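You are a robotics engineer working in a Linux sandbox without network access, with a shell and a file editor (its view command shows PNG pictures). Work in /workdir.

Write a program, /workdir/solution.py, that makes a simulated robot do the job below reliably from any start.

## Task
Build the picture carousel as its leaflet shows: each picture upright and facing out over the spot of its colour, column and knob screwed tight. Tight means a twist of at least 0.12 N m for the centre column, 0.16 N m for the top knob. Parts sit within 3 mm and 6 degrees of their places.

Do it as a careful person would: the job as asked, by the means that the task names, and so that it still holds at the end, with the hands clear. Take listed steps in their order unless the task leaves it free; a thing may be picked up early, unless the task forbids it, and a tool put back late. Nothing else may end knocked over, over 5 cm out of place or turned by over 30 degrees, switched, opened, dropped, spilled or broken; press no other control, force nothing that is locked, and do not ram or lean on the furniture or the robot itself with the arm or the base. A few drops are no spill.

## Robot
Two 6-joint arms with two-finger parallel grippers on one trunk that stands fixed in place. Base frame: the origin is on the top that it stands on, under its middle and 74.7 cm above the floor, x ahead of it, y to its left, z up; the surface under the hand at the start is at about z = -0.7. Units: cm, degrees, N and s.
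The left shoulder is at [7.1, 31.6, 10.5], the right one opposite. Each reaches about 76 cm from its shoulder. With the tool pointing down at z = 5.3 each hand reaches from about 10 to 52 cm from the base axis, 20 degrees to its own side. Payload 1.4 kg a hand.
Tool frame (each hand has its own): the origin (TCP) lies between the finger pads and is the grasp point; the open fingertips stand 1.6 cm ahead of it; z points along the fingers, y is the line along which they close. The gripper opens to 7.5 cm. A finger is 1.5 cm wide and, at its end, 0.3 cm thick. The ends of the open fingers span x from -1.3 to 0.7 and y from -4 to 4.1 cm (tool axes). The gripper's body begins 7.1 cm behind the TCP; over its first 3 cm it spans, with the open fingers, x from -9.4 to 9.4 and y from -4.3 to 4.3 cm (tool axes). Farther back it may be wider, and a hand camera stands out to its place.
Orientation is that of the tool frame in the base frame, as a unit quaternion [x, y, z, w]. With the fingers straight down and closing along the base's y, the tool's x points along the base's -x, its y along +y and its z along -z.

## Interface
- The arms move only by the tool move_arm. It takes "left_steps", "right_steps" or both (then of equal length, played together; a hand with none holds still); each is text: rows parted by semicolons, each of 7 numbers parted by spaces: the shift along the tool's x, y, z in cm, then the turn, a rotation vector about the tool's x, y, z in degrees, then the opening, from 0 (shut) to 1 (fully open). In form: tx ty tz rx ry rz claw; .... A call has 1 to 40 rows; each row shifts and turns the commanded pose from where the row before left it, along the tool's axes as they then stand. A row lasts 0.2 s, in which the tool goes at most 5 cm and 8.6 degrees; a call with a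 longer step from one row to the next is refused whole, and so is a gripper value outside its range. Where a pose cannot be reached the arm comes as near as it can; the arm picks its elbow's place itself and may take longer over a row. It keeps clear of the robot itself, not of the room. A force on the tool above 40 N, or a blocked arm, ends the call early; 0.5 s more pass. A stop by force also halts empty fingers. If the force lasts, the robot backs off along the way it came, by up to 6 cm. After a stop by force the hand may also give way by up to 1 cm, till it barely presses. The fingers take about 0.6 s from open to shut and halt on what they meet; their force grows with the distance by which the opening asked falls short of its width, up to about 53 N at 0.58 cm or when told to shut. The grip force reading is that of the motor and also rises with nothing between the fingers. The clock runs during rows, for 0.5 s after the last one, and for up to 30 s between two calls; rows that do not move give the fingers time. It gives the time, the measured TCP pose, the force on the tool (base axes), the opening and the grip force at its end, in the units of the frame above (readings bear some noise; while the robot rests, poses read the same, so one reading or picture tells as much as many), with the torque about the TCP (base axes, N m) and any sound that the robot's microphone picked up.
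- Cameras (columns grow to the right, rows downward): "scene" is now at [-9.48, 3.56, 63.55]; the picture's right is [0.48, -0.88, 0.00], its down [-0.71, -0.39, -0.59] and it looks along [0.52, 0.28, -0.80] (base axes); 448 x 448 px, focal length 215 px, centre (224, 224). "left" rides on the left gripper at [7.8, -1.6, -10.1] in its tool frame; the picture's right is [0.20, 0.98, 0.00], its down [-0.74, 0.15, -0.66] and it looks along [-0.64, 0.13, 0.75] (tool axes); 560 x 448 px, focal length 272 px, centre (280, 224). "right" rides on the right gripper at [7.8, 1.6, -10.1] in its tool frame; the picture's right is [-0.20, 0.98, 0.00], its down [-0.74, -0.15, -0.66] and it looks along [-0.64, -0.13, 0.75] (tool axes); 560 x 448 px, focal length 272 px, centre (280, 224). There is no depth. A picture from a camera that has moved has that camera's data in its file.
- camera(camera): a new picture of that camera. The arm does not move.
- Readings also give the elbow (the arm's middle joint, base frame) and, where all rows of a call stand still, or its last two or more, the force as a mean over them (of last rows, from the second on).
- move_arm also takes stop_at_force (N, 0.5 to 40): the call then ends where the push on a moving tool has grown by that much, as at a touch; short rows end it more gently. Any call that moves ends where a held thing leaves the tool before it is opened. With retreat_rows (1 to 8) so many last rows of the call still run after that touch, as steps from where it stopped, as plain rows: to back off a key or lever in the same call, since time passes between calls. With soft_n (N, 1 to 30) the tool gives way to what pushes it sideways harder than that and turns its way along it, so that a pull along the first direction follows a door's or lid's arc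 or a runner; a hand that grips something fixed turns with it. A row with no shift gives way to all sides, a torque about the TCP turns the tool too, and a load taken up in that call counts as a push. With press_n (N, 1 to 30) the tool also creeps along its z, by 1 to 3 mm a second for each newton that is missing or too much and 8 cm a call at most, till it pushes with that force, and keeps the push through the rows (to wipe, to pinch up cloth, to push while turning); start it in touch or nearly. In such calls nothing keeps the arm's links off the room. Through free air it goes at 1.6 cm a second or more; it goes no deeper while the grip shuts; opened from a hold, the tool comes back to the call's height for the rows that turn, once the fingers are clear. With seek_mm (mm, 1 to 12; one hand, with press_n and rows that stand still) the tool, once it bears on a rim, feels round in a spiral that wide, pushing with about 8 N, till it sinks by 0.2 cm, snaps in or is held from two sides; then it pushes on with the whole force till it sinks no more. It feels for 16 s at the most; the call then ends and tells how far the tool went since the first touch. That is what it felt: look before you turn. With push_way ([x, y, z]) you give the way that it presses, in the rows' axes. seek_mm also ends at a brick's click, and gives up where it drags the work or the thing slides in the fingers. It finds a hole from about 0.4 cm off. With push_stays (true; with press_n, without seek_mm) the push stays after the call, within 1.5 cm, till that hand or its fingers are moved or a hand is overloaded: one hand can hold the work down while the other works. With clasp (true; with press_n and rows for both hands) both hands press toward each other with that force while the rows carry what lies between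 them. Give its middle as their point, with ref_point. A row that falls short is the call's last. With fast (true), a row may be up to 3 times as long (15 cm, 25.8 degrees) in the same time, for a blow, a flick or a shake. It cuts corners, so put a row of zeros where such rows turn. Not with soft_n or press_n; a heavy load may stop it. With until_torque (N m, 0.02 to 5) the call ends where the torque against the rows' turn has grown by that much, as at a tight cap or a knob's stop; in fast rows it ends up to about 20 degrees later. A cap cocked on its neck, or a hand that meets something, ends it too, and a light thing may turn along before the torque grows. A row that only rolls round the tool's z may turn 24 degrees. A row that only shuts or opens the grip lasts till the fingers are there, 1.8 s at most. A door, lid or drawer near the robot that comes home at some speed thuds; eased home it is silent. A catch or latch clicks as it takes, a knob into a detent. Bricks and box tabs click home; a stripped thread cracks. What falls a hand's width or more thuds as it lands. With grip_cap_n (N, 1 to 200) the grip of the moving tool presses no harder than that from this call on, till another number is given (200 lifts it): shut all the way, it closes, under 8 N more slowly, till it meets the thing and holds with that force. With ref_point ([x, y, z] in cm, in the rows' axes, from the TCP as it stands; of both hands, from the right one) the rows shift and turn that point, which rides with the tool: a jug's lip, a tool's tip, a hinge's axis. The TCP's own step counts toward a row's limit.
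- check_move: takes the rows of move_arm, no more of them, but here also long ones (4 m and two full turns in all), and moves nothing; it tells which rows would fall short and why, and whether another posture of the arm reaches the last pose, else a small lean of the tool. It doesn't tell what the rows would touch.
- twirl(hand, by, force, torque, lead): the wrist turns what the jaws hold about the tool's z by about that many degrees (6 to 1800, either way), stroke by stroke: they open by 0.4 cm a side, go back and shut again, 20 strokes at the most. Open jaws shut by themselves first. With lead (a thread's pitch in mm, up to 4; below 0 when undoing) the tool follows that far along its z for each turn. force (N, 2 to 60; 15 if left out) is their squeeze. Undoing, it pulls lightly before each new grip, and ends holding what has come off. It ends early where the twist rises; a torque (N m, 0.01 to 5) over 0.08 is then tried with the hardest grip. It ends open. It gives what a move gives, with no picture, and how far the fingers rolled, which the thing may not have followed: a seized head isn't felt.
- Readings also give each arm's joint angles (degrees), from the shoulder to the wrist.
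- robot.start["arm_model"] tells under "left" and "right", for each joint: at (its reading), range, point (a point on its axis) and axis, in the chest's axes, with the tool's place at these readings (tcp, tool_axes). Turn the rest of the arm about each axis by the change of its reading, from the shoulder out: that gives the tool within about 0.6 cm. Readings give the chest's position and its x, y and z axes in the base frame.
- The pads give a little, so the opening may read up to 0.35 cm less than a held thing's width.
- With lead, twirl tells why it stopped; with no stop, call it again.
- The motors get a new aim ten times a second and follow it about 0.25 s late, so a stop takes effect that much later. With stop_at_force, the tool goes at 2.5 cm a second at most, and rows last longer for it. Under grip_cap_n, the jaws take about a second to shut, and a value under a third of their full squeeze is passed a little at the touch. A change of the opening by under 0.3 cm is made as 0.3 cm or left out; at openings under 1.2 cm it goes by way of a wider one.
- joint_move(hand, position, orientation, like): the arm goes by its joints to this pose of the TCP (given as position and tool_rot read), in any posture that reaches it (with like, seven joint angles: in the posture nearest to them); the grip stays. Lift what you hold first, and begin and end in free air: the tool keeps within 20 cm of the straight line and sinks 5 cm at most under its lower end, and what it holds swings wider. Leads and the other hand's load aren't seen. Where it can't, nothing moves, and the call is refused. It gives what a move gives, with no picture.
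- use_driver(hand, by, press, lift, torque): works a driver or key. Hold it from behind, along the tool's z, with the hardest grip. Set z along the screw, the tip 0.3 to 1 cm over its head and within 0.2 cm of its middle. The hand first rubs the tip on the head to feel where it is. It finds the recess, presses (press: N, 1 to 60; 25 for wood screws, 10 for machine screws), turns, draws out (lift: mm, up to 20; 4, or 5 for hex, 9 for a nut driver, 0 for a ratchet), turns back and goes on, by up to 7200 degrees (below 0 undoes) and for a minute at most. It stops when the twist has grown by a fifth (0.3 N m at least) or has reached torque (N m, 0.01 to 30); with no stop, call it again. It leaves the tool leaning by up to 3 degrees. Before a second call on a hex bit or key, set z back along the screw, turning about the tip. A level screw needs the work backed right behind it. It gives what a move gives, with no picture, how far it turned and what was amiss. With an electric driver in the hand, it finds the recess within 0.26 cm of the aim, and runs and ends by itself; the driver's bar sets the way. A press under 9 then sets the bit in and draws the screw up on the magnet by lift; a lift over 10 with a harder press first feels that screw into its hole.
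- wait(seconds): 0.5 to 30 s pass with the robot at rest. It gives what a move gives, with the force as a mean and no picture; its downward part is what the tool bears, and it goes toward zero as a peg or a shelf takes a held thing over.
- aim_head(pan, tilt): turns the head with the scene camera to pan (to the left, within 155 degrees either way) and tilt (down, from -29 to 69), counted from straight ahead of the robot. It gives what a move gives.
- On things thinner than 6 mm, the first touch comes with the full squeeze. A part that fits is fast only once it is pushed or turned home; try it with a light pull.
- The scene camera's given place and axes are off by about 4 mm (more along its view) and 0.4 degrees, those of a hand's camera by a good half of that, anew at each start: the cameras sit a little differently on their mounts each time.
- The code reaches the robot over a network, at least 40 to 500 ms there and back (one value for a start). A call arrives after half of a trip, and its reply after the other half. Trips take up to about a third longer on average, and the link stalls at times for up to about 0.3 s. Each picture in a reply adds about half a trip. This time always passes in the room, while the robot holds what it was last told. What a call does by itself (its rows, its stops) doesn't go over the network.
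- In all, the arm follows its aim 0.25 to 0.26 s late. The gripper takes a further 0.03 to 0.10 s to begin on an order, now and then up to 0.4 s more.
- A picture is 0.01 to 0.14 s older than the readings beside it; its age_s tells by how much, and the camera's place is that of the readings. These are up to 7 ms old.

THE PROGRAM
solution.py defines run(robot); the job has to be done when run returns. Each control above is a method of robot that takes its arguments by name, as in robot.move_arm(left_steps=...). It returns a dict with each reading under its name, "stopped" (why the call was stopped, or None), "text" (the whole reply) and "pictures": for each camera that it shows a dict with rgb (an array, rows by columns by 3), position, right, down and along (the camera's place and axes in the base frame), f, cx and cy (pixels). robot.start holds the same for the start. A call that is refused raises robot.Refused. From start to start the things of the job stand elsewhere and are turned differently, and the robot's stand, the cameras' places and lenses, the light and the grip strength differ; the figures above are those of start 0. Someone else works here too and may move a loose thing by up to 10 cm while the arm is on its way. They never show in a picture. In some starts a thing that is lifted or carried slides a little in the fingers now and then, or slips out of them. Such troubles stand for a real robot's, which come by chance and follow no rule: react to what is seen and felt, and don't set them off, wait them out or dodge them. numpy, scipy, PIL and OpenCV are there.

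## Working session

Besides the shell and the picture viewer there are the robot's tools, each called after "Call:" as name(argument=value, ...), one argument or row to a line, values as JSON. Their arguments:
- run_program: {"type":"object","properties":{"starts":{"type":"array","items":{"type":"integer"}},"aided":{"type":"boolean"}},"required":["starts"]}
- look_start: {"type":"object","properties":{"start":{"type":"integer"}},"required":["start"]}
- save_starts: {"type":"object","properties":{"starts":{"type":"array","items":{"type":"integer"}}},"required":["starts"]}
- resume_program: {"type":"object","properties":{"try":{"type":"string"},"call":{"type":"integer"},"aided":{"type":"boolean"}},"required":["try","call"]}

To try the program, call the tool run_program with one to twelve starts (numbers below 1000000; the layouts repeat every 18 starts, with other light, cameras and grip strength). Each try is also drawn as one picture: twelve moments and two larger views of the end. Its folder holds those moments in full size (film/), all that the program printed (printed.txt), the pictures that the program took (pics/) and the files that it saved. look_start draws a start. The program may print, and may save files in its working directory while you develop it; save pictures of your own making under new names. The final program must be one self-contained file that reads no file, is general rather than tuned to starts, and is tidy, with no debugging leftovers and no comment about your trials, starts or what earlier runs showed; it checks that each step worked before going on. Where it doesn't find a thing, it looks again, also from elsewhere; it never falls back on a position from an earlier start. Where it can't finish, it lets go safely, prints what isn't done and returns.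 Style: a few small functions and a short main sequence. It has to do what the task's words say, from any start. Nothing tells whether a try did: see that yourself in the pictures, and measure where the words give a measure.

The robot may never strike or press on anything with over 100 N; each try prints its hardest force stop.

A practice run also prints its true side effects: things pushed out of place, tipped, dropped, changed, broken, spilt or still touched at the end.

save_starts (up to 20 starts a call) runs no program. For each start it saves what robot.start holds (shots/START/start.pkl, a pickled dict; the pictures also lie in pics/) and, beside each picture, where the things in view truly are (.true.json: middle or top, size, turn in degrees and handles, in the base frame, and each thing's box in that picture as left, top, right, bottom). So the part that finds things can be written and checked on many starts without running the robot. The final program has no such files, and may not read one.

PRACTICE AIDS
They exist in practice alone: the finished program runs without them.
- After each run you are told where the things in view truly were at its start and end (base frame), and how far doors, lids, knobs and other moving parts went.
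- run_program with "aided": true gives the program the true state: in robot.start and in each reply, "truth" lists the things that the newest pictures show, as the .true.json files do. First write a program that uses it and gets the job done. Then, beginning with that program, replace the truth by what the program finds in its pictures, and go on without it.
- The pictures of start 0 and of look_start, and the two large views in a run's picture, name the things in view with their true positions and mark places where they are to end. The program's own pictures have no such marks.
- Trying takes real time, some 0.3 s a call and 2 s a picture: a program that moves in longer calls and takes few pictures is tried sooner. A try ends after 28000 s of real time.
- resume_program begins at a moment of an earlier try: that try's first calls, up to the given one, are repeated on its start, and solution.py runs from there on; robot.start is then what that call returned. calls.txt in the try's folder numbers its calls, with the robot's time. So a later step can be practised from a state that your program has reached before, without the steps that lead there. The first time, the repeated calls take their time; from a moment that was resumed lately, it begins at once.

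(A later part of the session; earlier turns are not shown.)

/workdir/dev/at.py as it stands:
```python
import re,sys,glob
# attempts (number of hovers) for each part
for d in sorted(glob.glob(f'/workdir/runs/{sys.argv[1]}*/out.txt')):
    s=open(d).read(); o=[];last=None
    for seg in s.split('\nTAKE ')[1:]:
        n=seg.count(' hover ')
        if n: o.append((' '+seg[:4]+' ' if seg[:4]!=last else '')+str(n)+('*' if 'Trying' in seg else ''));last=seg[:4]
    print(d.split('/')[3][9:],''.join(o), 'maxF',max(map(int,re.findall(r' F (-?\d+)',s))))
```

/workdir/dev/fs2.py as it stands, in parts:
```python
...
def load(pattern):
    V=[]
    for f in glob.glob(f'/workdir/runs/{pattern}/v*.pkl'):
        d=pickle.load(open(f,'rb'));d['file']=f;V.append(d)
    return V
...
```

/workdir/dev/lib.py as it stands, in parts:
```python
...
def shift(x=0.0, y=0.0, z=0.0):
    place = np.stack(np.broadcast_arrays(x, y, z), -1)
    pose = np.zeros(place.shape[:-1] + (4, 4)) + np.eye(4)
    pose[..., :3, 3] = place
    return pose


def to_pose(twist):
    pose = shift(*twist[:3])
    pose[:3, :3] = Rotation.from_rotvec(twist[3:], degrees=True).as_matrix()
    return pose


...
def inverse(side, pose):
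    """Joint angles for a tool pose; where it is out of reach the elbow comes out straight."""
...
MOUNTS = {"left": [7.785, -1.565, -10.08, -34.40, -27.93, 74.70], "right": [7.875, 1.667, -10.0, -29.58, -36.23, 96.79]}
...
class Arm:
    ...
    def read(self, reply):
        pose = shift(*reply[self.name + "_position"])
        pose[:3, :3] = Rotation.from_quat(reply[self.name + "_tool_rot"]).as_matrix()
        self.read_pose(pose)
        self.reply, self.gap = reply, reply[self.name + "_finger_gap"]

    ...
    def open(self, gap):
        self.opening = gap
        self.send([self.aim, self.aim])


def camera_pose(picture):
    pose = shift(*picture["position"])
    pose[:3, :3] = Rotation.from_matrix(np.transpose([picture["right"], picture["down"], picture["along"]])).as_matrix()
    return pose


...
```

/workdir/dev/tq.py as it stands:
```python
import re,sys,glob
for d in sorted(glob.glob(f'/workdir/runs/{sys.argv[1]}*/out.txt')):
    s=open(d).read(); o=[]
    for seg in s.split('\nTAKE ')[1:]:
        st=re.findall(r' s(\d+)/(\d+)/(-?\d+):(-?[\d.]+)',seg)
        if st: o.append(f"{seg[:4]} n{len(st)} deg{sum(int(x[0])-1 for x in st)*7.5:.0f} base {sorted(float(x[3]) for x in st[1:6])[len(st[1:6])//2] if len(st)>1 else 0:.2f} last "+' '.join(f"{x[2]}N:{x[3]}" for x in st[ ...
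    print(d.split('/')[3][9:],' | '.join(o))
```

```bash
cd /workdir; for r in 135 189; do echo == $r; tac runs/040_start$r/out.txt | awk '{print} /TAKE post/{exit}' | tac | cut -c1-330 | head -40; done
```

```text
== 135
TAKE post t=1061.2 call=622 left pitch 60 [-10, 66, 29, 25, 75, -10]
  #162 post rack 0.83 , post 0.83  m4.1 m3.3 m0.9 m0.4
  #163 post rack 0.87 , post 0.88  m1.0 m1.0 m0.8 m1.0 m0.9
  #164 post rack 0.87 , post 0.87  m1.0
  #165 post rack 0.78 , post 0.86  pad 3.8 (-.59 .28) gap 1.82
  #166 post 0.82 (-.1 .1 .1 -2.7 1.5 .8)
  #167 turntable 0.62 , post 0.72  ERR (-.19 -.09 -.09) z 4.45 tilt 5 0
  #168 turntable 0.62 , post 0.76  ERR (-.16 -.08 -.08) z 4.45 tilt 5 0 m1.1 m1.3 m0.3
  #169 turntable 0.59 , post 0.68  ERR (-.17 -.10 -.02) z 2.35 tilt 1 0 m1.3 m1.5 m0.5
  #170 turntable 0.61 , post 0.73 (.1 -.6 .0 -3.9 -.6 -1.0) ERR (-.31 -.09 .01) z 2.55 tilt 2 0 m4.8 m2.2 m2.9 m3.4 m0.6
  #171 turntable 0.63 , post 0.75  ERR (-.31 -.16 -.02) z 2.65 tilt 6 0 m0.9
   hover (-.00 .20 .89) (2 -0 0) F -1 dip (-.13 .38 .02) (2 0 1) F 3 (-.13 .38 .02) (-.13 .38 .02) TOUCH (-.13 .38 -.00)
  #172 turntable 0.64 , post 0.74  ERR (-.20 -.07 -.03) z 3.15 tilt 7 0 m3.9 m0.8
  #173 turntable 0.61 , post 0.73  ERR (-.31 -.12 -.01) z 2.45 tilt 5 0 m1.4 m0.5
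  #174 turntable 0.61 , post 0.72  ERR (-.32 -.07 .03) z 2.45 tilt 5 0 m0.5
   hover (.02 .07 .73) (2 -1 0) F -1 dip (-.01 .26 .02) (1 -0 0) F 4 (-.01 .26 .02) (-.01 .26 .02) TOUCH (-.01 .26 -.00) (.13 .18 -.04) (-.19 .16 -.01) (.17 .26 -.03) (-.00 -.04 -.02) (.26 .47 .01) (.04 -.10 -.00) feel (.09 .49 .02) (1 -0 0) F 1 (.09 .49 .02)
  #175 turntable 0.62 , post 0.74  ERR (-.31 -.04 -.02) z 3.35 tilt 5 0 m4.5 m1.7 m0.3
  #176 turntable 0.62 , post 0.70  ERR (-.33 -.03 .03) z 2.55 tilt 3 0 m0.5
   hover (.01 .18 .83) (1 -0 0) F -2 dip (-.06 .40 .03) (1 0 1) F 3 (-.06 .40 .03) (-.06 .40 .03) TOUCH (-.06 .40 -.00) (.07 .21 -.02) (-.19 .09 .01) (.16 .44 -.03) (-.05 .04 -.01) (.29 .48 .02) (.08 -.12 -.01) feel (.13 .45 .01) (1 -0 -0) F 2 (.13 .45 .01)
  #177 turntable 0.63 , post 0.72  ERR (-.28 -.03 -.04) z 3.55 tilt 5 0 m4.1 m0.3
  #178 turntable 0.61 , post 0.72  ERR (-.30 -.02 .01) z 2.75 tilt 3 0 m1.4 m0.6
  #179 turntable 0.61 , post 0.72  ERR (-.32 -.04 .02) z 2.75 tilt 3 0 m0.8
   hover (-.02 .10 1.02) (1 -0 0) F -2 MOVED turntable (.0 -.1 .0) -4 tilt 0 dip (-.09 .15 -.01) (0 0 0) F 4 (-.09 .15 -.01) (-.09 .15 -.01) TOUCH (-.09 .15 .00) (.12 .22 .02) (-.16 .10 .05) (.31 .18 .02) (-.21 -.15 .07) (.08 .33 .04) (.01 -.18 .03) feel (.01 .44 .02) (1 -0 -0) F 2 (.01 .44 .02)
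  #180 turntable 0.63 , post 0.73  ERR (-.29 -.08 -.05) z 3.45 tilt 5 0 m3.7 m1.2 m0.7
  #181 turntable 0.62 , post 0.75 (-.1 .4 .0 2.2 .3 .7) ERR (-.19 -.06 -.04) z 2.75 tilt 4 0 m2.5 m3.4 m0.6
  #182 turntable 0.60 , post 0.73 (.1 -.7 .0 -4.5 -.8 -.9) ERR (-.40 -.01 .04) z 2.55 tilt 1 0 m6.7 m3.7 m3.1 m4.8 m4.6
  #183 turntable 0.63 , post 0.76  ERR (-.39 -.02 -.06) z 4.15 tilt 7 0 m4.8 m4.6 m6.0 m5.1 m3.9
  #184 turntable 0.63 , post 0.77  ERR (-.43 -.05 -.07) z 4.15 tilt 7 0 m4.6 m0.7
  #185 turntable 0.62 , post 0.71  ERR (-.39 -.05 .02) z 3.35 tilt 5 0 m0.9
   hover (.04 .35 1.62) (2 -0 0) F -2 dip (.03 .18 -.01) (-0 0 0) F 4 (.03 .18 -.01) (.03 .18 -.01) TOUCH (.03 .18 -.00) (.30 .19 .03) (-.27 .19 .23) (.24 .19 .01) (-.03 .17 .24) (.29 .27 .04) (.08 -.16 .04) feel (.08 .33 .01) (0 0 -0) F 3 (.08 .33 .01)
  #186 turntable 0.62 , post 0.74  ERR (-.34 -.10 .03) z 3.25 tilt 6 0 m3.4 m0.4
  #187 turntable 0.63 , post 0.75  ERR (-.43 -.04 -.02) z 2.95 tilt 5 0 m0.7
   hover (.04 .27 1.18) (2 -0 0) F -2 dip (-.02 .20 -.05) (0 -0 0) F 3 (-.02 .20 -.05) (-.02 .20 -.05) TOUCH (-.02 .20 .00) (.19 .18 .08) (-.22 .09 .08) (.34 .28 .06) (-.05 -.09 .06) (.14 .30 .02) (-.00 -.17 .04) feel (.10 .27 .04) (0 -0 -0) F 2 (.10 .27 .04)
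  #188 turntable 0.62 , post 0.77  ERR (-.40 -.08 -.03) z 3.55 tilt 6 0 m3.0 m0.5
  #189 turntable 0.62 , post 0.73  ERR (-.37 -.05 .02) z 3.15 tilt 5 0 m0.3
   hover (.07 .23 1.42) (2 -0 0) F -1 dip (-.04 .20 -.05) (0 0 0) F 3 (-.04 .20 -.05) (-.04 .20 -.05) TOUCH (-.04 .20 .00) (.04 .22 .05) (-.34 .09 .07) (.19 .15 .01) (-.38 .10 .07) (.25 .20 .02) (-.16 -.20 .02) feel (.08 .35 .03) (0 -0 0) F 2 (.08 .35 .03)Trying again, since the post does not go in.

  #190 picture rack 0.67 (-.3 -.4 .7 -.0 .0 .2), turntable 0.58 , roof 0.67 (-.2 -.4 .3 .0 -.0 -.1), post rack 0.66 (-.1 -.3 .3 -.0 -.1 .8), tray 0.79 (-.3 -.4 .6 -.0 -.0 -.2)Trying again, since the post is out of reach.

  #191 picture rack 0.67 (-.3 -.4 .6 -.0 .0 .0), turntable 0.59 , roof 0.67 (-.3 -.4 .3 .1 -.0 -.2), post rack 0.64 (-.3 -.5 .5 -.0 -.0 .3), tray 0.80 (-.3 -.3 .4 .0 -.0 -.0)Trying again, since the post is out of reach.
== 189
TAKE post t=1285.5 call=706 left pitch 60 [-10, 67, 29, 25, 75, -11]
  #181 post rack 0.65 (.1 .2 .2 .2 -.2 -.5), post 0.65  m7.0 m2.1 m0.8 m1.9 m2.5
  #182 post rack 0.74 (.2 .1 .2 .2 -.2 1.6), post 0.74  m1.3 m5.1 m2.4 m0.6
  #183 post rack 0.72 , post 0.72  m1.4
  #184 post rack 0.71 (-.2 .1 -.2 -.0 -.1 -1.1), post 0.75  pad 4.79 (-.47 .22) gap 1.84
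  #185 post 0.67 
  #186 turntable 0.47 , post 0.41 (.2 -1.1 .2 -9.7 -1.4 -.3) ERR (-.42 -.02 .14) z 4.35 tilt 2 0
  #187 turntable 0.48 , post 0.40  ERR (-.39 -.03 .09) z 4.35 tilt 2 0 m11.9 m3.2 m5.2 m4.7 m4.5
  #188 turntable 0.49 , post 0.37  ERR (-.40 -.07 .04) z 3.15 tilt 11 0 m4.4 m0.7
  #189 turntable 0.48 , post 0.36  ERR (-.40 -.05 .03) z 2.35 tilt 9 0 m0.7
   hover (.02 .05 .63) (0 -0 0) F 1 dip (-.07 .33 .09) (0 0 1) F 4 (-.07 .33 .09) (-.07 .33 .09) TOUCH (-.07 .33 -.00)
  #190 turntable 0.51 (.0 -.2 -.1 .1 -.0 -3.7), post 0.41  ERR (-.41 -.10 .04) z 3.45 tilt 11 0 m2.7 m4.9 m2.6 m3.0 m2.3
  #191 turntable 0.46 , post 0.34  ERR (-.40 .05 .02) z 3.45 tilt 10 0 m2.6 m2.3 m1.3 m0.4
  #192 turntable 0.48 , post 0.36  ERR (-.42 .05 .06) z 2.85 tilt 9 0 m0.9
   hover (.11 .15 1.16) (1 -0 -0) F -1 MOVED turntable (.0 .0 .0) -4 tilt 0 dip (.02 .26 .10) (0 0 0) F 3 (.02 .26 .10) (.02 .26 .10) TOUCH (.02 .26 -.00) (.30 .30 .07) (-.70 .05 .09) (.00 .15 .03) (-.19 .16 .09) (.10 .31 .01) (.04 -.16 .03) feel (.04 .43 .03) (0 -0 -0) F 2 (.04 .43 .03)
  #193 turntable 0.49 (-.0 -.1 -.1 .0 .0 -2.8), post 0.38  ERR (-.40 -.01 -.00) z 3.75 tilt 11 0 m3.1 m4.4 m5.3 m3.6 m3.9
  #194 turntable 0.49 , post 0.37  ERR (-.43 -.00 -.03) z 3.95 tilt 11 0 m3.6 m3.0 m2.6 m2.3 m2.6
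  #195 turntable 0.49 , post 0.39  ERR (-.43 -.01 .00) z 3.75 tilt 11 0 m2.9 m2.1 m3.0 m2.3 m1.8
  #196 turntable 0.49 , post 0.36  ERR (-.45 .06 -.01) z 3.55 tilt 10 0 m1.0
   hover (.05 .40 1.79) (2 0 -0) F -1 dip (.04 .31 .02) (0 0 -0) F 4 (.04 .31 .02) (.04 .31 .02) TOUCH (.04 .31 -.00) (.32 .30 .10) (-.67 .18 .17) (-.00 .25 .06) (-.15 .11 .10) (-.04 .18 .02) (-.30 -.09 .09) feel (.26 .25 .04) (-0 -0 -1) F 2 (.26 .25 .04)
  #197 turntable 0.47 , post 0.34  ERR (-.42 .06 .02) z 3.55 tilt 11 0 m3.5 m0.9 m0.8 m1.2 m0.7
  #198 turntable 0.47 , post 0.36  ERR (-.47 -.00 .02) z 3.15 tilt 9 0 m0.4
   hover (.05 .24 1.42) (2 -0 -0) F -1 dip (.05 .17 -.02) (0 -0 -0) F 4 (.05 .17 -.02) (.05 .17 -.02) TOUCH (.05 .17 .00) (.13 .26 .10) (-.65 .09 .11) (.03 .29 .07) (-.18 -.02 .10) (-.09 .33 .06) (-.11 -.21 .04) feel (.01 .26 .05) (0 -0 -0) F 2 (.01 .26 .05)
  #199 turntable 0.47 , post 0.35  ERR (-.44 -.01 -.02) z 3.75 tilt 11 0 m3.4 m2.5 m0.3
  #200 turntable 0.47 , post 0.35  ERR (-.44 .01 -.02) z 3.25 tilt 9 0 m0.4
   hover (.03 .23 1.49) (2 -0 -0) F -2 MOVED turntable (.0 .0 .0) -4 tilt 0 dip (.10 .28 .06) (0 -0 -0) F 3 (.10 .28 .06) (.10 .28 .06) TOUCH (.10 .28 -.00) (.25 .16 .05) (-.14 .12 .05) (.03 .18 .04) (-.26 .13 .03) (.29 .34 .02) (-.20 -.04 .04) feel (-.01 .47 .02) (1 -0 -0) F 2 (-.01 .47 .02)
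  #201 turntable 0.50 (.0 -.0 .0 .0 .0 -1.9), post 0.39  ERR (-.41 .06 -.04) z 3.15 tilt 10 0 m3.4 m0.7
  #202 turntable 0.48 , post 0.36  ERR (-.41 .09 .03) z 2.85 tilt 9 0 m0.6
   hover (-.09 .21 1.13) (2 0 0) F -2 dip (.09 .32 .05) (1 -0 -0) F 4 (.09 .32 .05) (.09 .32 .05) TOUCH (.09 .32 -.00) (.18 .18 .00) (-.10 .15 .02) (.10 .16 -.01) (-.35 -.07 .03) (.03 .09 -.04) (-.26 -.14 .05) feel (-.14 .29 -.00) (1 -0 0) F 0 (-.14 .29 -.00)
  #203 turntable 0.45 (-.0 .0 -.1 .1 .0 2.0), post 0.33 NO Trying again, since the post has slipped.

  #204 picture rack 0.60 (-.3 -.3 .6 -.1 .0 -.0), turntable 0.53 (-.0 .5 -.4 -.0 -.0 .5), roof 0.65 (.3 .2 -.2 .0 -.0 -.2), post rack 0.71 , tray 0.79 (-.1 -.2 .2 .0 -.0 -.0)Trying again, since the post is out of reach.

  #205 picture rack 0.60 (-.2 -.3 .6 -.0 .0 -.1), turntable 0.53 (.2 .3 -.4 -.0 -.0 .1), roof 0.64 (.3 .3 -.2 .0 -.0 .0), post rack 0.71 , tray 0.79 Trying again, since the post is out of reach.

  #206 picture rack 0.60 (-.2 -.3 .6 -.1 .0 .0), turntable 0.53 (.3 .4 -.4 -.0 -.0 -.0), roof 0.65 (.2 .3 -.2 .0 -.0 -.1), post rack 0.70 , tray 0.79 Trying again, since the post is out of reach.

  #207 picture rack 0.59 (-.2 -.3 .5 -.1 .0 -.0), turntable 0.53 (.3 .4 -.5 .0 -.0 .1), roof 0.64 (.3 .3 -.3 .0 -.0 .0), post rack 0.70 , tray 0.79 Giving up, since the post is out of reach. Not done: posts, pictures, roof, collar, knob.
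   ! move_arm heard: thud, thud
```

```bash
cd /workdir/dev; python3 - <<'E'
from lib import *
import glob,json
for run,idx in (('135',range(162,172)),('189',range(181,190))):
    F=sorted(glob.glob(f'../runs/040_start{run}/pics/*.json'));F=[f for f in F if 'true' not in f]
    F=[f for f in F if not f.split('/')[-1].startswith('000')]
    print(len(F),F[idx[0]])
    for i in idx:
        d=json.load(open(F[i]));T=camera_pose(d)@inv(to_pose(MOUNTS['left']))
        print(i,inverse(1,shift(-6,-30)@T),T[:3,3])
E
grep -hE 'TAKE post| pad ' ../runs/040_start{135,189,207}/out.txt | grep -A1 'TAKE post' | grep -v '^--' | sed -E 's/.*(pitch.*)/\1/; s/.*( pad.*)/\1/' | paste - - 
```

```text
194 ../runs/040_start135/pics/679_left.json
162 [-10.23  60.92  29.89  24.52  75.35 -10.51] [74.73 38.92 14.94]
163 [ -9.81  62.38  30.29  23.79  74.42 -10.08] [74.99 38.15 13.19]
164 [-9.67 61.88 30.78 23.48 75.91 -9.68] [74.98 38.37 13.46]
165 [-9.63 65.19 38.09 21.03 75.89 -9.63] [73.92 38.13  4.84]
166 [-9.63 64.91 34.14 24.94 76.61 -9.75] [73.88 38.34  6.89]
167 [  6.15 -20.68 147.42  -9.92 105.91  10.57] [41.23 30.01 10.84]
168 [  6.15 -20.68 147.42  -9.92 105.91  10.57] [41.23 30.01 10.84]
169 [  6.2  -17.2  147.44  -9.99 106.32  10.7 ] [41.19 30.09  8.86]
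170 [  6.22 -17.2  147.47 -10.5  106.4   10.2 ] [41.3  30.12  9.  ]
171 [  7.09 -17.32 151.62 -18.98 108.83   9.59] [41.45 30.3   8.96]
208 ../runs/040_start189/pics/766_left.json
181 [-10.47  61.61  30.81  22.87  75.23 -10.45] [74.99 39.23 13.98]
182 [ -9.83  65.65  22.63  27.64  74.33 -10.98] [75.34 38.27 13.9 ]
183 [-9.81 62.11 30.38 22.57 75.04 -9.67] [75.25 38.35 13.83]
184 [-9.96 66.23 35.37 22.09 74.99 -9.66] [74.23 38.34  5.36]
185 [-10.02  66.83  28.65  27.73  75.42  -9.85] [74.23 38.55  7.92]
186 [  2.42 -19.39 143.18  -4.72  99.46   4.99] [41.73 30.85 11.34]
187 [  2.41 -19.33 143.17  -4.77  99.46   4.99] [41.75 30.85 11.33]
188 [  5.2  -16.61 152.09 -24.41 105.56   4.12] [42.5  30.85 10.  ]
189 [  5.21 -16.53 152.06 -22.26 105.93   4.86] [42.02 30.94  9.21]
pitch 40 [-5, 50, 47, 43, 83, -11]	 pad 8.56 (-.11 .16) gap 1.86
pitch 45 [-9, 58, 34, 43, 79, -14] SYNC True (-.0 .1 3.1 -2.0 -.0 .0)	 pad 9.05 (.27 -.17) gap 1.86
pitch 45 [-2, 57, 36, 42, 84, -9]	 pad 6.91 (-.28 .04) gap 1.87
pitch 55 [-6, 56, 45, 24, 79, -10]	 pad 8.67 (-.06 -.10) gap 1.86
pitch 55 [-13, 59, 39, 28, 73, -14]	 pad 8.37 (-.08 -.01) gap 1.87
pitch 60 [-10, 66, 29, 25, 75, -10]	 pad 3.8 (-.59 .28) gap 1.82
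pitch 40 [-5, 50, 48, 42, 82, -12]	 pad 8.56 (-.07 -.02) gap 1.86
pitch 45 [-9, 57, 37, 41, 79, -14] SYNC True (-.1 .5 1.8 -.8 -.2 -.1)	 pad 8.72 (-.12 -.20) gap 1.86
pitch 45 [-2, 56, 38, 39, 83, -9] SYNC True (-.0 .0 -1.3 .1 -.1 -.1)	 pad 8.25 (.05 -.02) gap 1.86
pitch 55 [-6, 56, 46, 23, 79, -10]	pitch 50 [-4, 60, 34, 34, 90, -2]
 pad 8.21 (-.03 .04) gap 1.86	pitch 55 [-13, 58, 41, 26, 74, -13] SYNC True (.1 .1 1.8 -2.1 -.2 .2)
 pad 8.86 (.04 -.03) gap 1.86	pitch 60 [-10, 67, 29, 25, 75, -11]
 pad 4.79 (-.47 .22) gap 1.84	pitch 40 [-5, 50, 47, 43, 82, -12]
 pad 7.57 (-.42 .06) gap 1.86	pitch 45 [-9, 57, 35, 43, 79, -14]
 pad 8.64 (-.03 -.14) gap 1.86	pitch 45 [-2, 56, 37, 41, 84, -9] SYNC True (-.1 -.2 -1.4 .2 -.3 -.2)
 pad 7.73 (-.20 .12) gap 1.86	pitch 55 [-6, 56, 45, 24, 79, -9]
 pad 8.89 (.00 -.24) gap 1.86	pitch 55 [-13, 58, 39, 28, 73, -14]
 pad 8.51 (-.03 -.05) gap 1.86	pitch 60 [-10, 66, 29, 25, 75, -10]
 pad 5.08 (-.60 .33) gap 1.82	
```

```bash
cd /workdir; awk '/TAKE glide/{n++} n>=1&&n<=2' runs/040_start171/out.txt | cut -c1-330 | head -22; python3 dev/at.py 040; python3 dev/tq.py 040; grep -l "left the tool" runs/*/out.txt
```

```text
TAKE glide t=95.8 call=41 left pitch 10 [37, 44, 67, 58, 93, 5]
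  #18 tray 0.77 , glide 0.80  m3.6 m2.4 m1.7 m1.6 m0.5
  #19 tray 0.77 , glide 0.73  m1.0
  #20 tray 0.84 , glide 0.85  pad 1.2 (-.26 -.20) gap 1.22
   ! move_arm stopped in row 3 (left hand): the held thing left the tool; the commanded pose is now the measured oneTrying again, since the left arm was stopped.

  #21 picture rack 0.64 (-.1 -.2 .5 -.0 .1 .1), turntable 0.67 (.2 .1 -.3 .0 .0 -.0), roof 0.66 (.2 .2 -.2 .0 -.0 -.3), post rack 0.63 (.2 .4 -.3 .0 .0 .9), foot 0.82 (.5 -.0 -.4 -.0 .0 .0), tray 0.70 (-.2 -.2 .4 .0 -.0 -.2)
SEEK True (42.88 3.20 .40)
TAKE glide t=145.1 call=66 left pitch 10 [37, 42, 70, 56, 90, -8]
  #23 glide 0.81  m2.8 m3.0 m0.2
  #24 glide 0.86  m0.6
  #25 glide 0.84  pad 0.79 (-.12 -.08) gap 1.25
  #26 glide 0.60 
  #27 foot 0.75 , glide 0.64  ERR (-.12 .02 .02) z 4.35 tilt 3 0
  #28 foot 0.76 , glide 0.59  ERR (-.10 .01 .01) z 4.35 tilt 3 0 m6.7 m2.0 m1.0 m0.1
  #29 foot 0.74 , glide 0.81  ERR (-.12 .03 .02) z 2.75 tilt 1 0 m0.8
   hover (.12 -.02 .81) (-1 -1 1) F -1 dip (-.11 .04 -.41) (0 0 1) F 3 (-.11 .04 -.41) (-.11 .04 -.41) feel (-.11 .04 -.41) (0 0 1) F 3 (-.11 .04 -.41)
  #30 foot 0.74 , glide 0.93  (-.01 .02 .02) ERR (.06 .01 -.08) z 1.25 tilt 0 0 DEV (-.01 .02 .02 -.34 -.46 -.00)
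SAVE c94 call 94 t 191.6

117  glid 111 turn 1 colu 2 post 111112 pict 111121 roof 1 coll 2 knob 2 maxF 8
135  glid 111 turn 1 colu 12 post 113227* maxF 7
171  glid 111 turn 1 colu 2 post 111213 pict 121152 roof 1 coll 1 knob 1 maxF 7
184  glid 111 turn 1 colu 2 post 111111 pict 252111 roof 1 coll 2 knob 1 maxF 9
185  glid 111 maxF 4
189  glid 111 turn 1 colu 12 post 212426* maxF 9
191  glid 111 turn 1 colu 2 post 111121 pict 231111 roof 1 coll 1 knob 1 maxF 7
192  glid 111 turn 1 colu 2 post 111111 pict 115112 roof 1 coll 1 knob 3 maxF 10
195  glid 111 turn 1 colu 2 post 111111 pict 211221 roof 1 coll 1 knob 11 maxF 8
197  glid 111 turn 1 colu 2 post 111111 pict 111112 roof 1 coll 1 knob 1 maxF 8
207  glid 113 turn 1 colu 12 post 123437 pict 111113 roof 1 coll 3 knob 1 maxF 7
212  glid 111 turn 1 colu 2 post 211111 pict 111111 roof 1 coll 3 knob 1 maxF 8
117 colu n9 deg1530 base 0.05 last 22N:0.06 21N:0.08 24N:0.28  | knob n18 deg2010 base 0.07 last 27N:0.09 26N:0.06 27N:0.37 FT
135 colu n12 deg1568 base 0.07 last 24N:0.08 21N:0.15 24N:0.35 
171 colu n9 deg1530 base 0.07 last 23N:0.03 23N:0.06 23N:0.28  | knob n17 deg1860 base 0.07 last 27N:0.09 26N:0.1 24N:0.36 T
184 colu n9 deg1538 base 0.05 last 18N:0.04 18N:0.08 19N:0.27  | knob n15 deg1928 base 0.05 last 22N:0.05 22N:0.19 24N:0.3 T
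185 
189 colu n12 deg1575 base 0.06 last 23N:0.04 23N:0.06 23N:0.3 
191 colu n9 deg1530 base 0.07 last 20N:0.06 20N:0.09 21N:0.27  | knob n15 deg2032 base 0.07 last 24N:0.04 24N:0.25 28N:0.37 T
192 colu n9 deg1538 base 0.03 last 19N:0.06 19N:0.03 17N:0.23  | knob n20 deg2092 base 0.02 last 23N:0.02 22N:0.27 25N:0.3 FFT
195 colu n9 deg1545 base 0.03 last 22N:0.04 23N:0.05 24N:0.3  | knob n17 deg1965 base 0.04 last 24N:0.04 24N:0.05 24N:0.29 T
197 colu n12 deg1552 base 0.09 last 25N:0.05 24N:0.07 26N:0.28  | knob n17 deg1972 base 0.05 last 26N:0.08 26N:0.07 26N:0.31 T
207 colu n12 deg1560 base 0.03 last 24N:0.07 22N:0.13 25N:0.3  | knob n22 deg2002 base 0.08 last 25N:0.06 26N:0.28 29N:0.36 T
212 colu n18 deg1575 base 0.09 last 23N:0.1 24N:0.26 25N:0.31  | knob n17 deg1748 base 0.02 last 25N:0.0 25N:0.02 23N:0.3 T
runs/032_start48/out.txt
runs/032_start6/out.txt
runs/040_start171/out.txt
```

```bash
cd /workdir; grep -B4 "left the tool" runs/032_start{48,6}/out.txt | cut -c1-150; python3 - <<'E'
import re,glob
for f in sorted(glob.glob('/workdir/runs/03[89]*/out.txt')+glob.glob('/workdir/runs/040*/out.txt')):
    for seg in open(f).read().split('\nTAKE ')[1:]:
        if seg.startswith('picture') and seg.count('hover')>=4:
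            print(f.split('/')[-2],seg.split('\n')[0][8:90])
            for h in re.finditer(r'ERR (\([^)]*\))[^\n]*?GRV (\([^)]*\))[^\n]*\n\s+hover (\([^)]*\)) \([^)]*\) F [-0-9]+[^\n]*?dip (\([^)]*\) \([^)]*\))',seg):
                print('    ERR',h[1],'GRV',h[2],'dip',h[4])
E
```

```text
runs/032_start48/out.txt-  #39 turntable 0.80  m2.9 m0.8 m0.9 m0.7
runs/032_start48/out.txt-  #40 turntable 0.78  m0.4
runs/032_start48/out.txt-  #41 turntable 0.67  pad 2.72 (-.06 -.11) gap 2.7
runs/032_start48/out.txt-  #42 turntable 0.71 
runs/032_start48/out.txt:   ! move_arm stopped in row 4 (left hand): the held thing left the tool; the commanded pose is now the measured oneTrying ag
--
runs/032_start6/out.txt-   hover (.05 -.09 .80) (-1 -1 2) F -1 dip (-.12 .04 .05) (-0 0 2) F 4 (-.12 .04 .05) (.30 -.11 .06) (.21 -.11 .10) (.10 -.00 
runs/032_start6/out.txt-  #75 foot 0.55 , glide 0.64  ERR (-.06 .08 .11) z 2.95 tilt 2 0 m5.5 m2.7 m0.9 m0.7
runs/032_start6/out.txt-  #76 foot 0.53 , glide 0.08 NO  ERR (-.00 -.08 1.14) z 1.95 tilt 0 0 m1.1
runs/032_start6/out.txt-   hover (.35 -.20 1.14) (-1 -2 -1) F -1
runs/032_start6/out.txt:   ! move_arm stopped in row 1 (left hand): the held thing left the tool; the commanded pose is now the measured oneTrying aga
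038_start176 t=1622.3 call=877 right pitch 22 [-17, 18, 93, 65, 111, 67]
    ERR (-.32 -.06 .23) GRV (.00 -.08 .11 -.07) dip (.58 .23 .20) (0 -0 1)
    ERR (-.37 -.10 .15) GRV (-.01 -.07 .06 -.07) dip (.72 -.03 .25) (-0 -1 -0)
    ERR (-.30 -.16 .16) GRV (-.02 -.03 .02 -.06) dip (.66 .16 .26) (-0 -1 1)
    ERR (-.32 -.18 .20) GRV (-.01 -.03 .03 -.05) dip (1.40 .14 .23) (0 -1 0)
    ERR (-.37 -.12 .15) GRV (-.01 -.05 -.03 -.07) dip (-.25 -.03 -1.12) (0 5 -0)
039_start166 t=991.2 call=571 left pitch 15 [24, 8, 104, 60, 73, -63]
    ERR (-.07 .02 -.03) GRV (.00 .00 .02 .01) dip (.38 -.54 -.06) (-1 0 -1)
    ERR (-.10 -.07 -.04) GRV (.00 -.02 .03 -.02) dip (.49 -.16 -.01) (-1 1 1)
    ERR (-.05 -.09 .02) GRV (.00 -.04 -.02 -.02) dip (.43 -.06 .04) (0 0 1)
    ERR (-.04 -.07 -.05) GRV (.00 -.03 .08 -.00) dip (.36 -.04 -1.35) (0 4 0)
039_start177 t=1233.0 call=693 left pitch 20 [59, 48, 48, 68, 77, -27]
    ERR (-.02 .15 .07) GRV (.03 -.06 .01 -.01) dip (.64 -.35 .12) (-0 -0 0)
    ERR (.01 .20 .05) GRV (.03 -.06 -.01 .00) dip (.42 -.24 .15) (-0 -1 -0)
    ERR (-.11 .24 .02) GRV (.03 -.06 .21 .01) dip (1.04 -.31 .14) (-0 -0 0)
    ERR (-.14 .07 .06) GRV (-.06 -.07 .03 -.02) dip (.80 -.23 .15) (-0 -0 -0)
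    ERR (-.07 .15 -.03) GRV (.03 -.03 .08 -.03) dip (-.35 -.04 -1.41) (1 4 0)
040_start171 t=1339.8 call=768 left pitch 18 [51, 21, 89, 65, 74, -78]
    ERR (-.22 -.05 -.01) GRV (-.04 -.02 .10 .00) dip (.63 .00 -.07) (0 -1 0)
    ERR (-.17 -.08 .08) GRV (.01 -.03 .07 .01) dip (.61 -.09 -.10) (-0 -1 -0)
    ERR (-.21 -.04 .09) GRV (.02 -.02 .06 .01) dip (.77 -.16 -.15) (-0 -1 -0)
    ERR (-.22 -.04 .11) GRV (.02 -.03 .02 -.01) dip (1.02 -.06 -.09) (-0 -1 0)
    ERR (-.19 .01 .05) GRV (.01 -.02 .04 .01) dip (-.34 -.05 -1.49) (0 2 0)
040_start184 t=924.7 call=500 left pitch 15 [37, -17, 127, 59, 75, -50]
    ERR (-.00 -.00 .03) GRV (-.07 .01 .01 -.05) dip (.14 -.01 -1.34) (0 4 -0)
    ERR (-.09 -.03 -.06) GRV (-.05 -.01 -.00 -.02) dip (.09 .05 -1.37) (-0 4 -0)
    ERR (-.03 -.04 .02) GRV (-.06 -.01 .08 -.02) dip (.14 -.45 -.09) (-1 0 -1)
    ERR (.00 -.04 .06) GRV (-.02 -.01 .03 -.03) dip (.39 -.10 -1.46) (-0 4 -1)
    ERR (-.09 -.04 .01) GRV (-.05 .01 .05 -.01) dip (-.17 -.08 -1.45) (-0 5 -1)
040_start192 t=904.3 call=570 left pitch 20 [9, 1, 112, 63, 72, -76]
    ERR (-.10 -.10 -.04) GRV (.03 -.02 .03 -.03) dip (.39 -.23 -.06) (-1 1 0)
    ERR (-.16 -.09 -.07) GRV (-.01 -.03 .18 -.03) dip (.71 -.33 -.11) (-1 1 -0)
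    ERR (-.04 -.06 -.06) GRV (-.00 -.02 .24 .01) dip (.26 -.83 -.15) (-1 0 -1)
    ERR (-.04 -.07 -.06) GRV (.00 -.02 .25 .00) dip (.76 -.50 -.15) (-1 -0 -1)
    ERR (-.09 -.17 .02) GRV (.00 -.01 .03 -.02) dip (-.24 .13 -1.31) (0 5 -0)
```

```bash
cd /workdir; python3 - <<'E'
import re,glob,numpy as np
np.set_printoptions(precision=2,suppress=True,linewidth=200)
R=[]
for f in sorted(glob.glob('/workdir/runs/03[89]*/out.txt')+glob.glob('/workdir/runs/040*/out.txt')):
    for seg in open(f).read().split('\nTAKE ')[1:]:
        if seg.startswith('picture'):
            H=list(re.finditer(r'ERR \(([^)]*)\)[^\n]*?GRV \(([^)]*)\)[^\n]*\n\s+hover \(([^)]*)\) \(([^)]*)\) F [-0-9]+[^\n]*?dip \(([^)]*)\) \(([^)]*)\)',seg))
            for i,h in enumerate(H[:3]):
                v=[np.array(h[k].split(),float) for k in range(1,7)]
                R.append(np.r_[i==len(H)-1,v[0],v[2],v[3],v[4],v[5]])
R=np.array(R)
for name,m in (('ok',R[:,0]==1),('rim',(R[:,0]==0)&(R[:,12]>-.75)),('deep fail',(R[:,0]==0)&(R[:,12]<=-.75))):
    print(name,m.sum(),'\n mean',R[m,1:].mean(0),'\n sd  ',R[m,1:].std(0),'\n dipx',np.percentile(R[m,10],[0,10,50,90,100]),'ry',np.percentile(R[m,14],[0,10,50,90,100]))
E
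awk '/TAKE picture t=924.7/{f=1} f&&/SAVE/{exit} f' runs/040_start184/out.txt | grep -E 'hover|press' | cut -c1-200
```

```text
ok 145 
 mean [-0.07 -0.02 -0.   -0.08 -0.02  0.89 -0.06 -1.4  -0.03  0.04 -0.02 -1.42  0.14  2.35  0.01] 
 sd   [0.09 0.1  0.15 0.11 0.04 0.16 0.37 1.74 0.31 0.08 0.08 0.2  0.56 2.81 0.36] 
 dipx [-0.16 -0.06  0.04  0.13  0.38] ry [-4. -3.  3.  5.  6.]
rim 55 
 mean [-0.09 -0.03  0.03 -0.09 -0.01  0.89 -0.07 -1.96 -0.05  0.35 -0.19 -0.03 -0.29  0.22 -0.11] 
 sd   [0.1  0.09 0.07 0.1  0.06 0.15 0.42 1.58 0.44 0.39 0.24 0.15 0.59 0.82 0.56] 
 dipx [-0.71 -0.17  0.43  0.76  1.04] ry [-1. -1.  0.  1.  3.]
deep fail 7 
 mean [-0.11 -0.03  0.   -0.03  0.03  0.87  0.   -2.43  0.    0.13  0.02 -1.43  0.43  3.43  0.  ] 
 sd   [0.07 0.08 0.08 0.05 0.03 0.06 0.   0.49 0.   0.04 0.05 0.12 0.49 0.73 0.  ] 
 dipx [0.09 0.09 0.12 0.18 0.23] ry [2.  2.6 4.  4.  4. ]
   hover (-.04 .03 .84) (0 -3 -0) F -2 dip (.14 -.01 -1.34) (0 4 -0) F -1 (.14 -.01 -1.34)
   press (.38 -.20 -7.78) (-0 -2 -0) F 2 (.38 -.20 .92) (.38 -.20 .92)
   hover (-.10 .06 .85) (0 -3 -0) F 1 dip (.09 .05 -1.37) (-0 4 -0) F 0 (.09 .05 -1.37)
   press (.32 .12 -7.72) (-0 -2 0) F 3 (.32 .12 .98) (.32 .12 .98)
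   hover (-.18 .01 .83) (0 -3 -0) F 1 dip (.14 -.45 -.09) (-1 0 -1) F 4 (.14 -.45 -.09) (.14 -.45 8.61)
   hover (.20 -.05 .97) (0 -3 -1) F 1 dip (.39 -.10 -1.46) (-0 4 -1) F 0 (.39 -.10 -1.46)
   press (.35 -.07 -7.84) (-0 -2 -0) F 4 (.35 -.07 .86) (.35 -.07 .86)
   hover (-.36 -.03 .82) (-0 -3 -0) F 1 dip (-.17 -.08 -1.45) (-0 5 -1) F 0 (-.17 -.08 -1.45)
   press (-.04 -.02 -8.72) (-0 -1 -0) F 3 (-.04 -.02 -.02)
```

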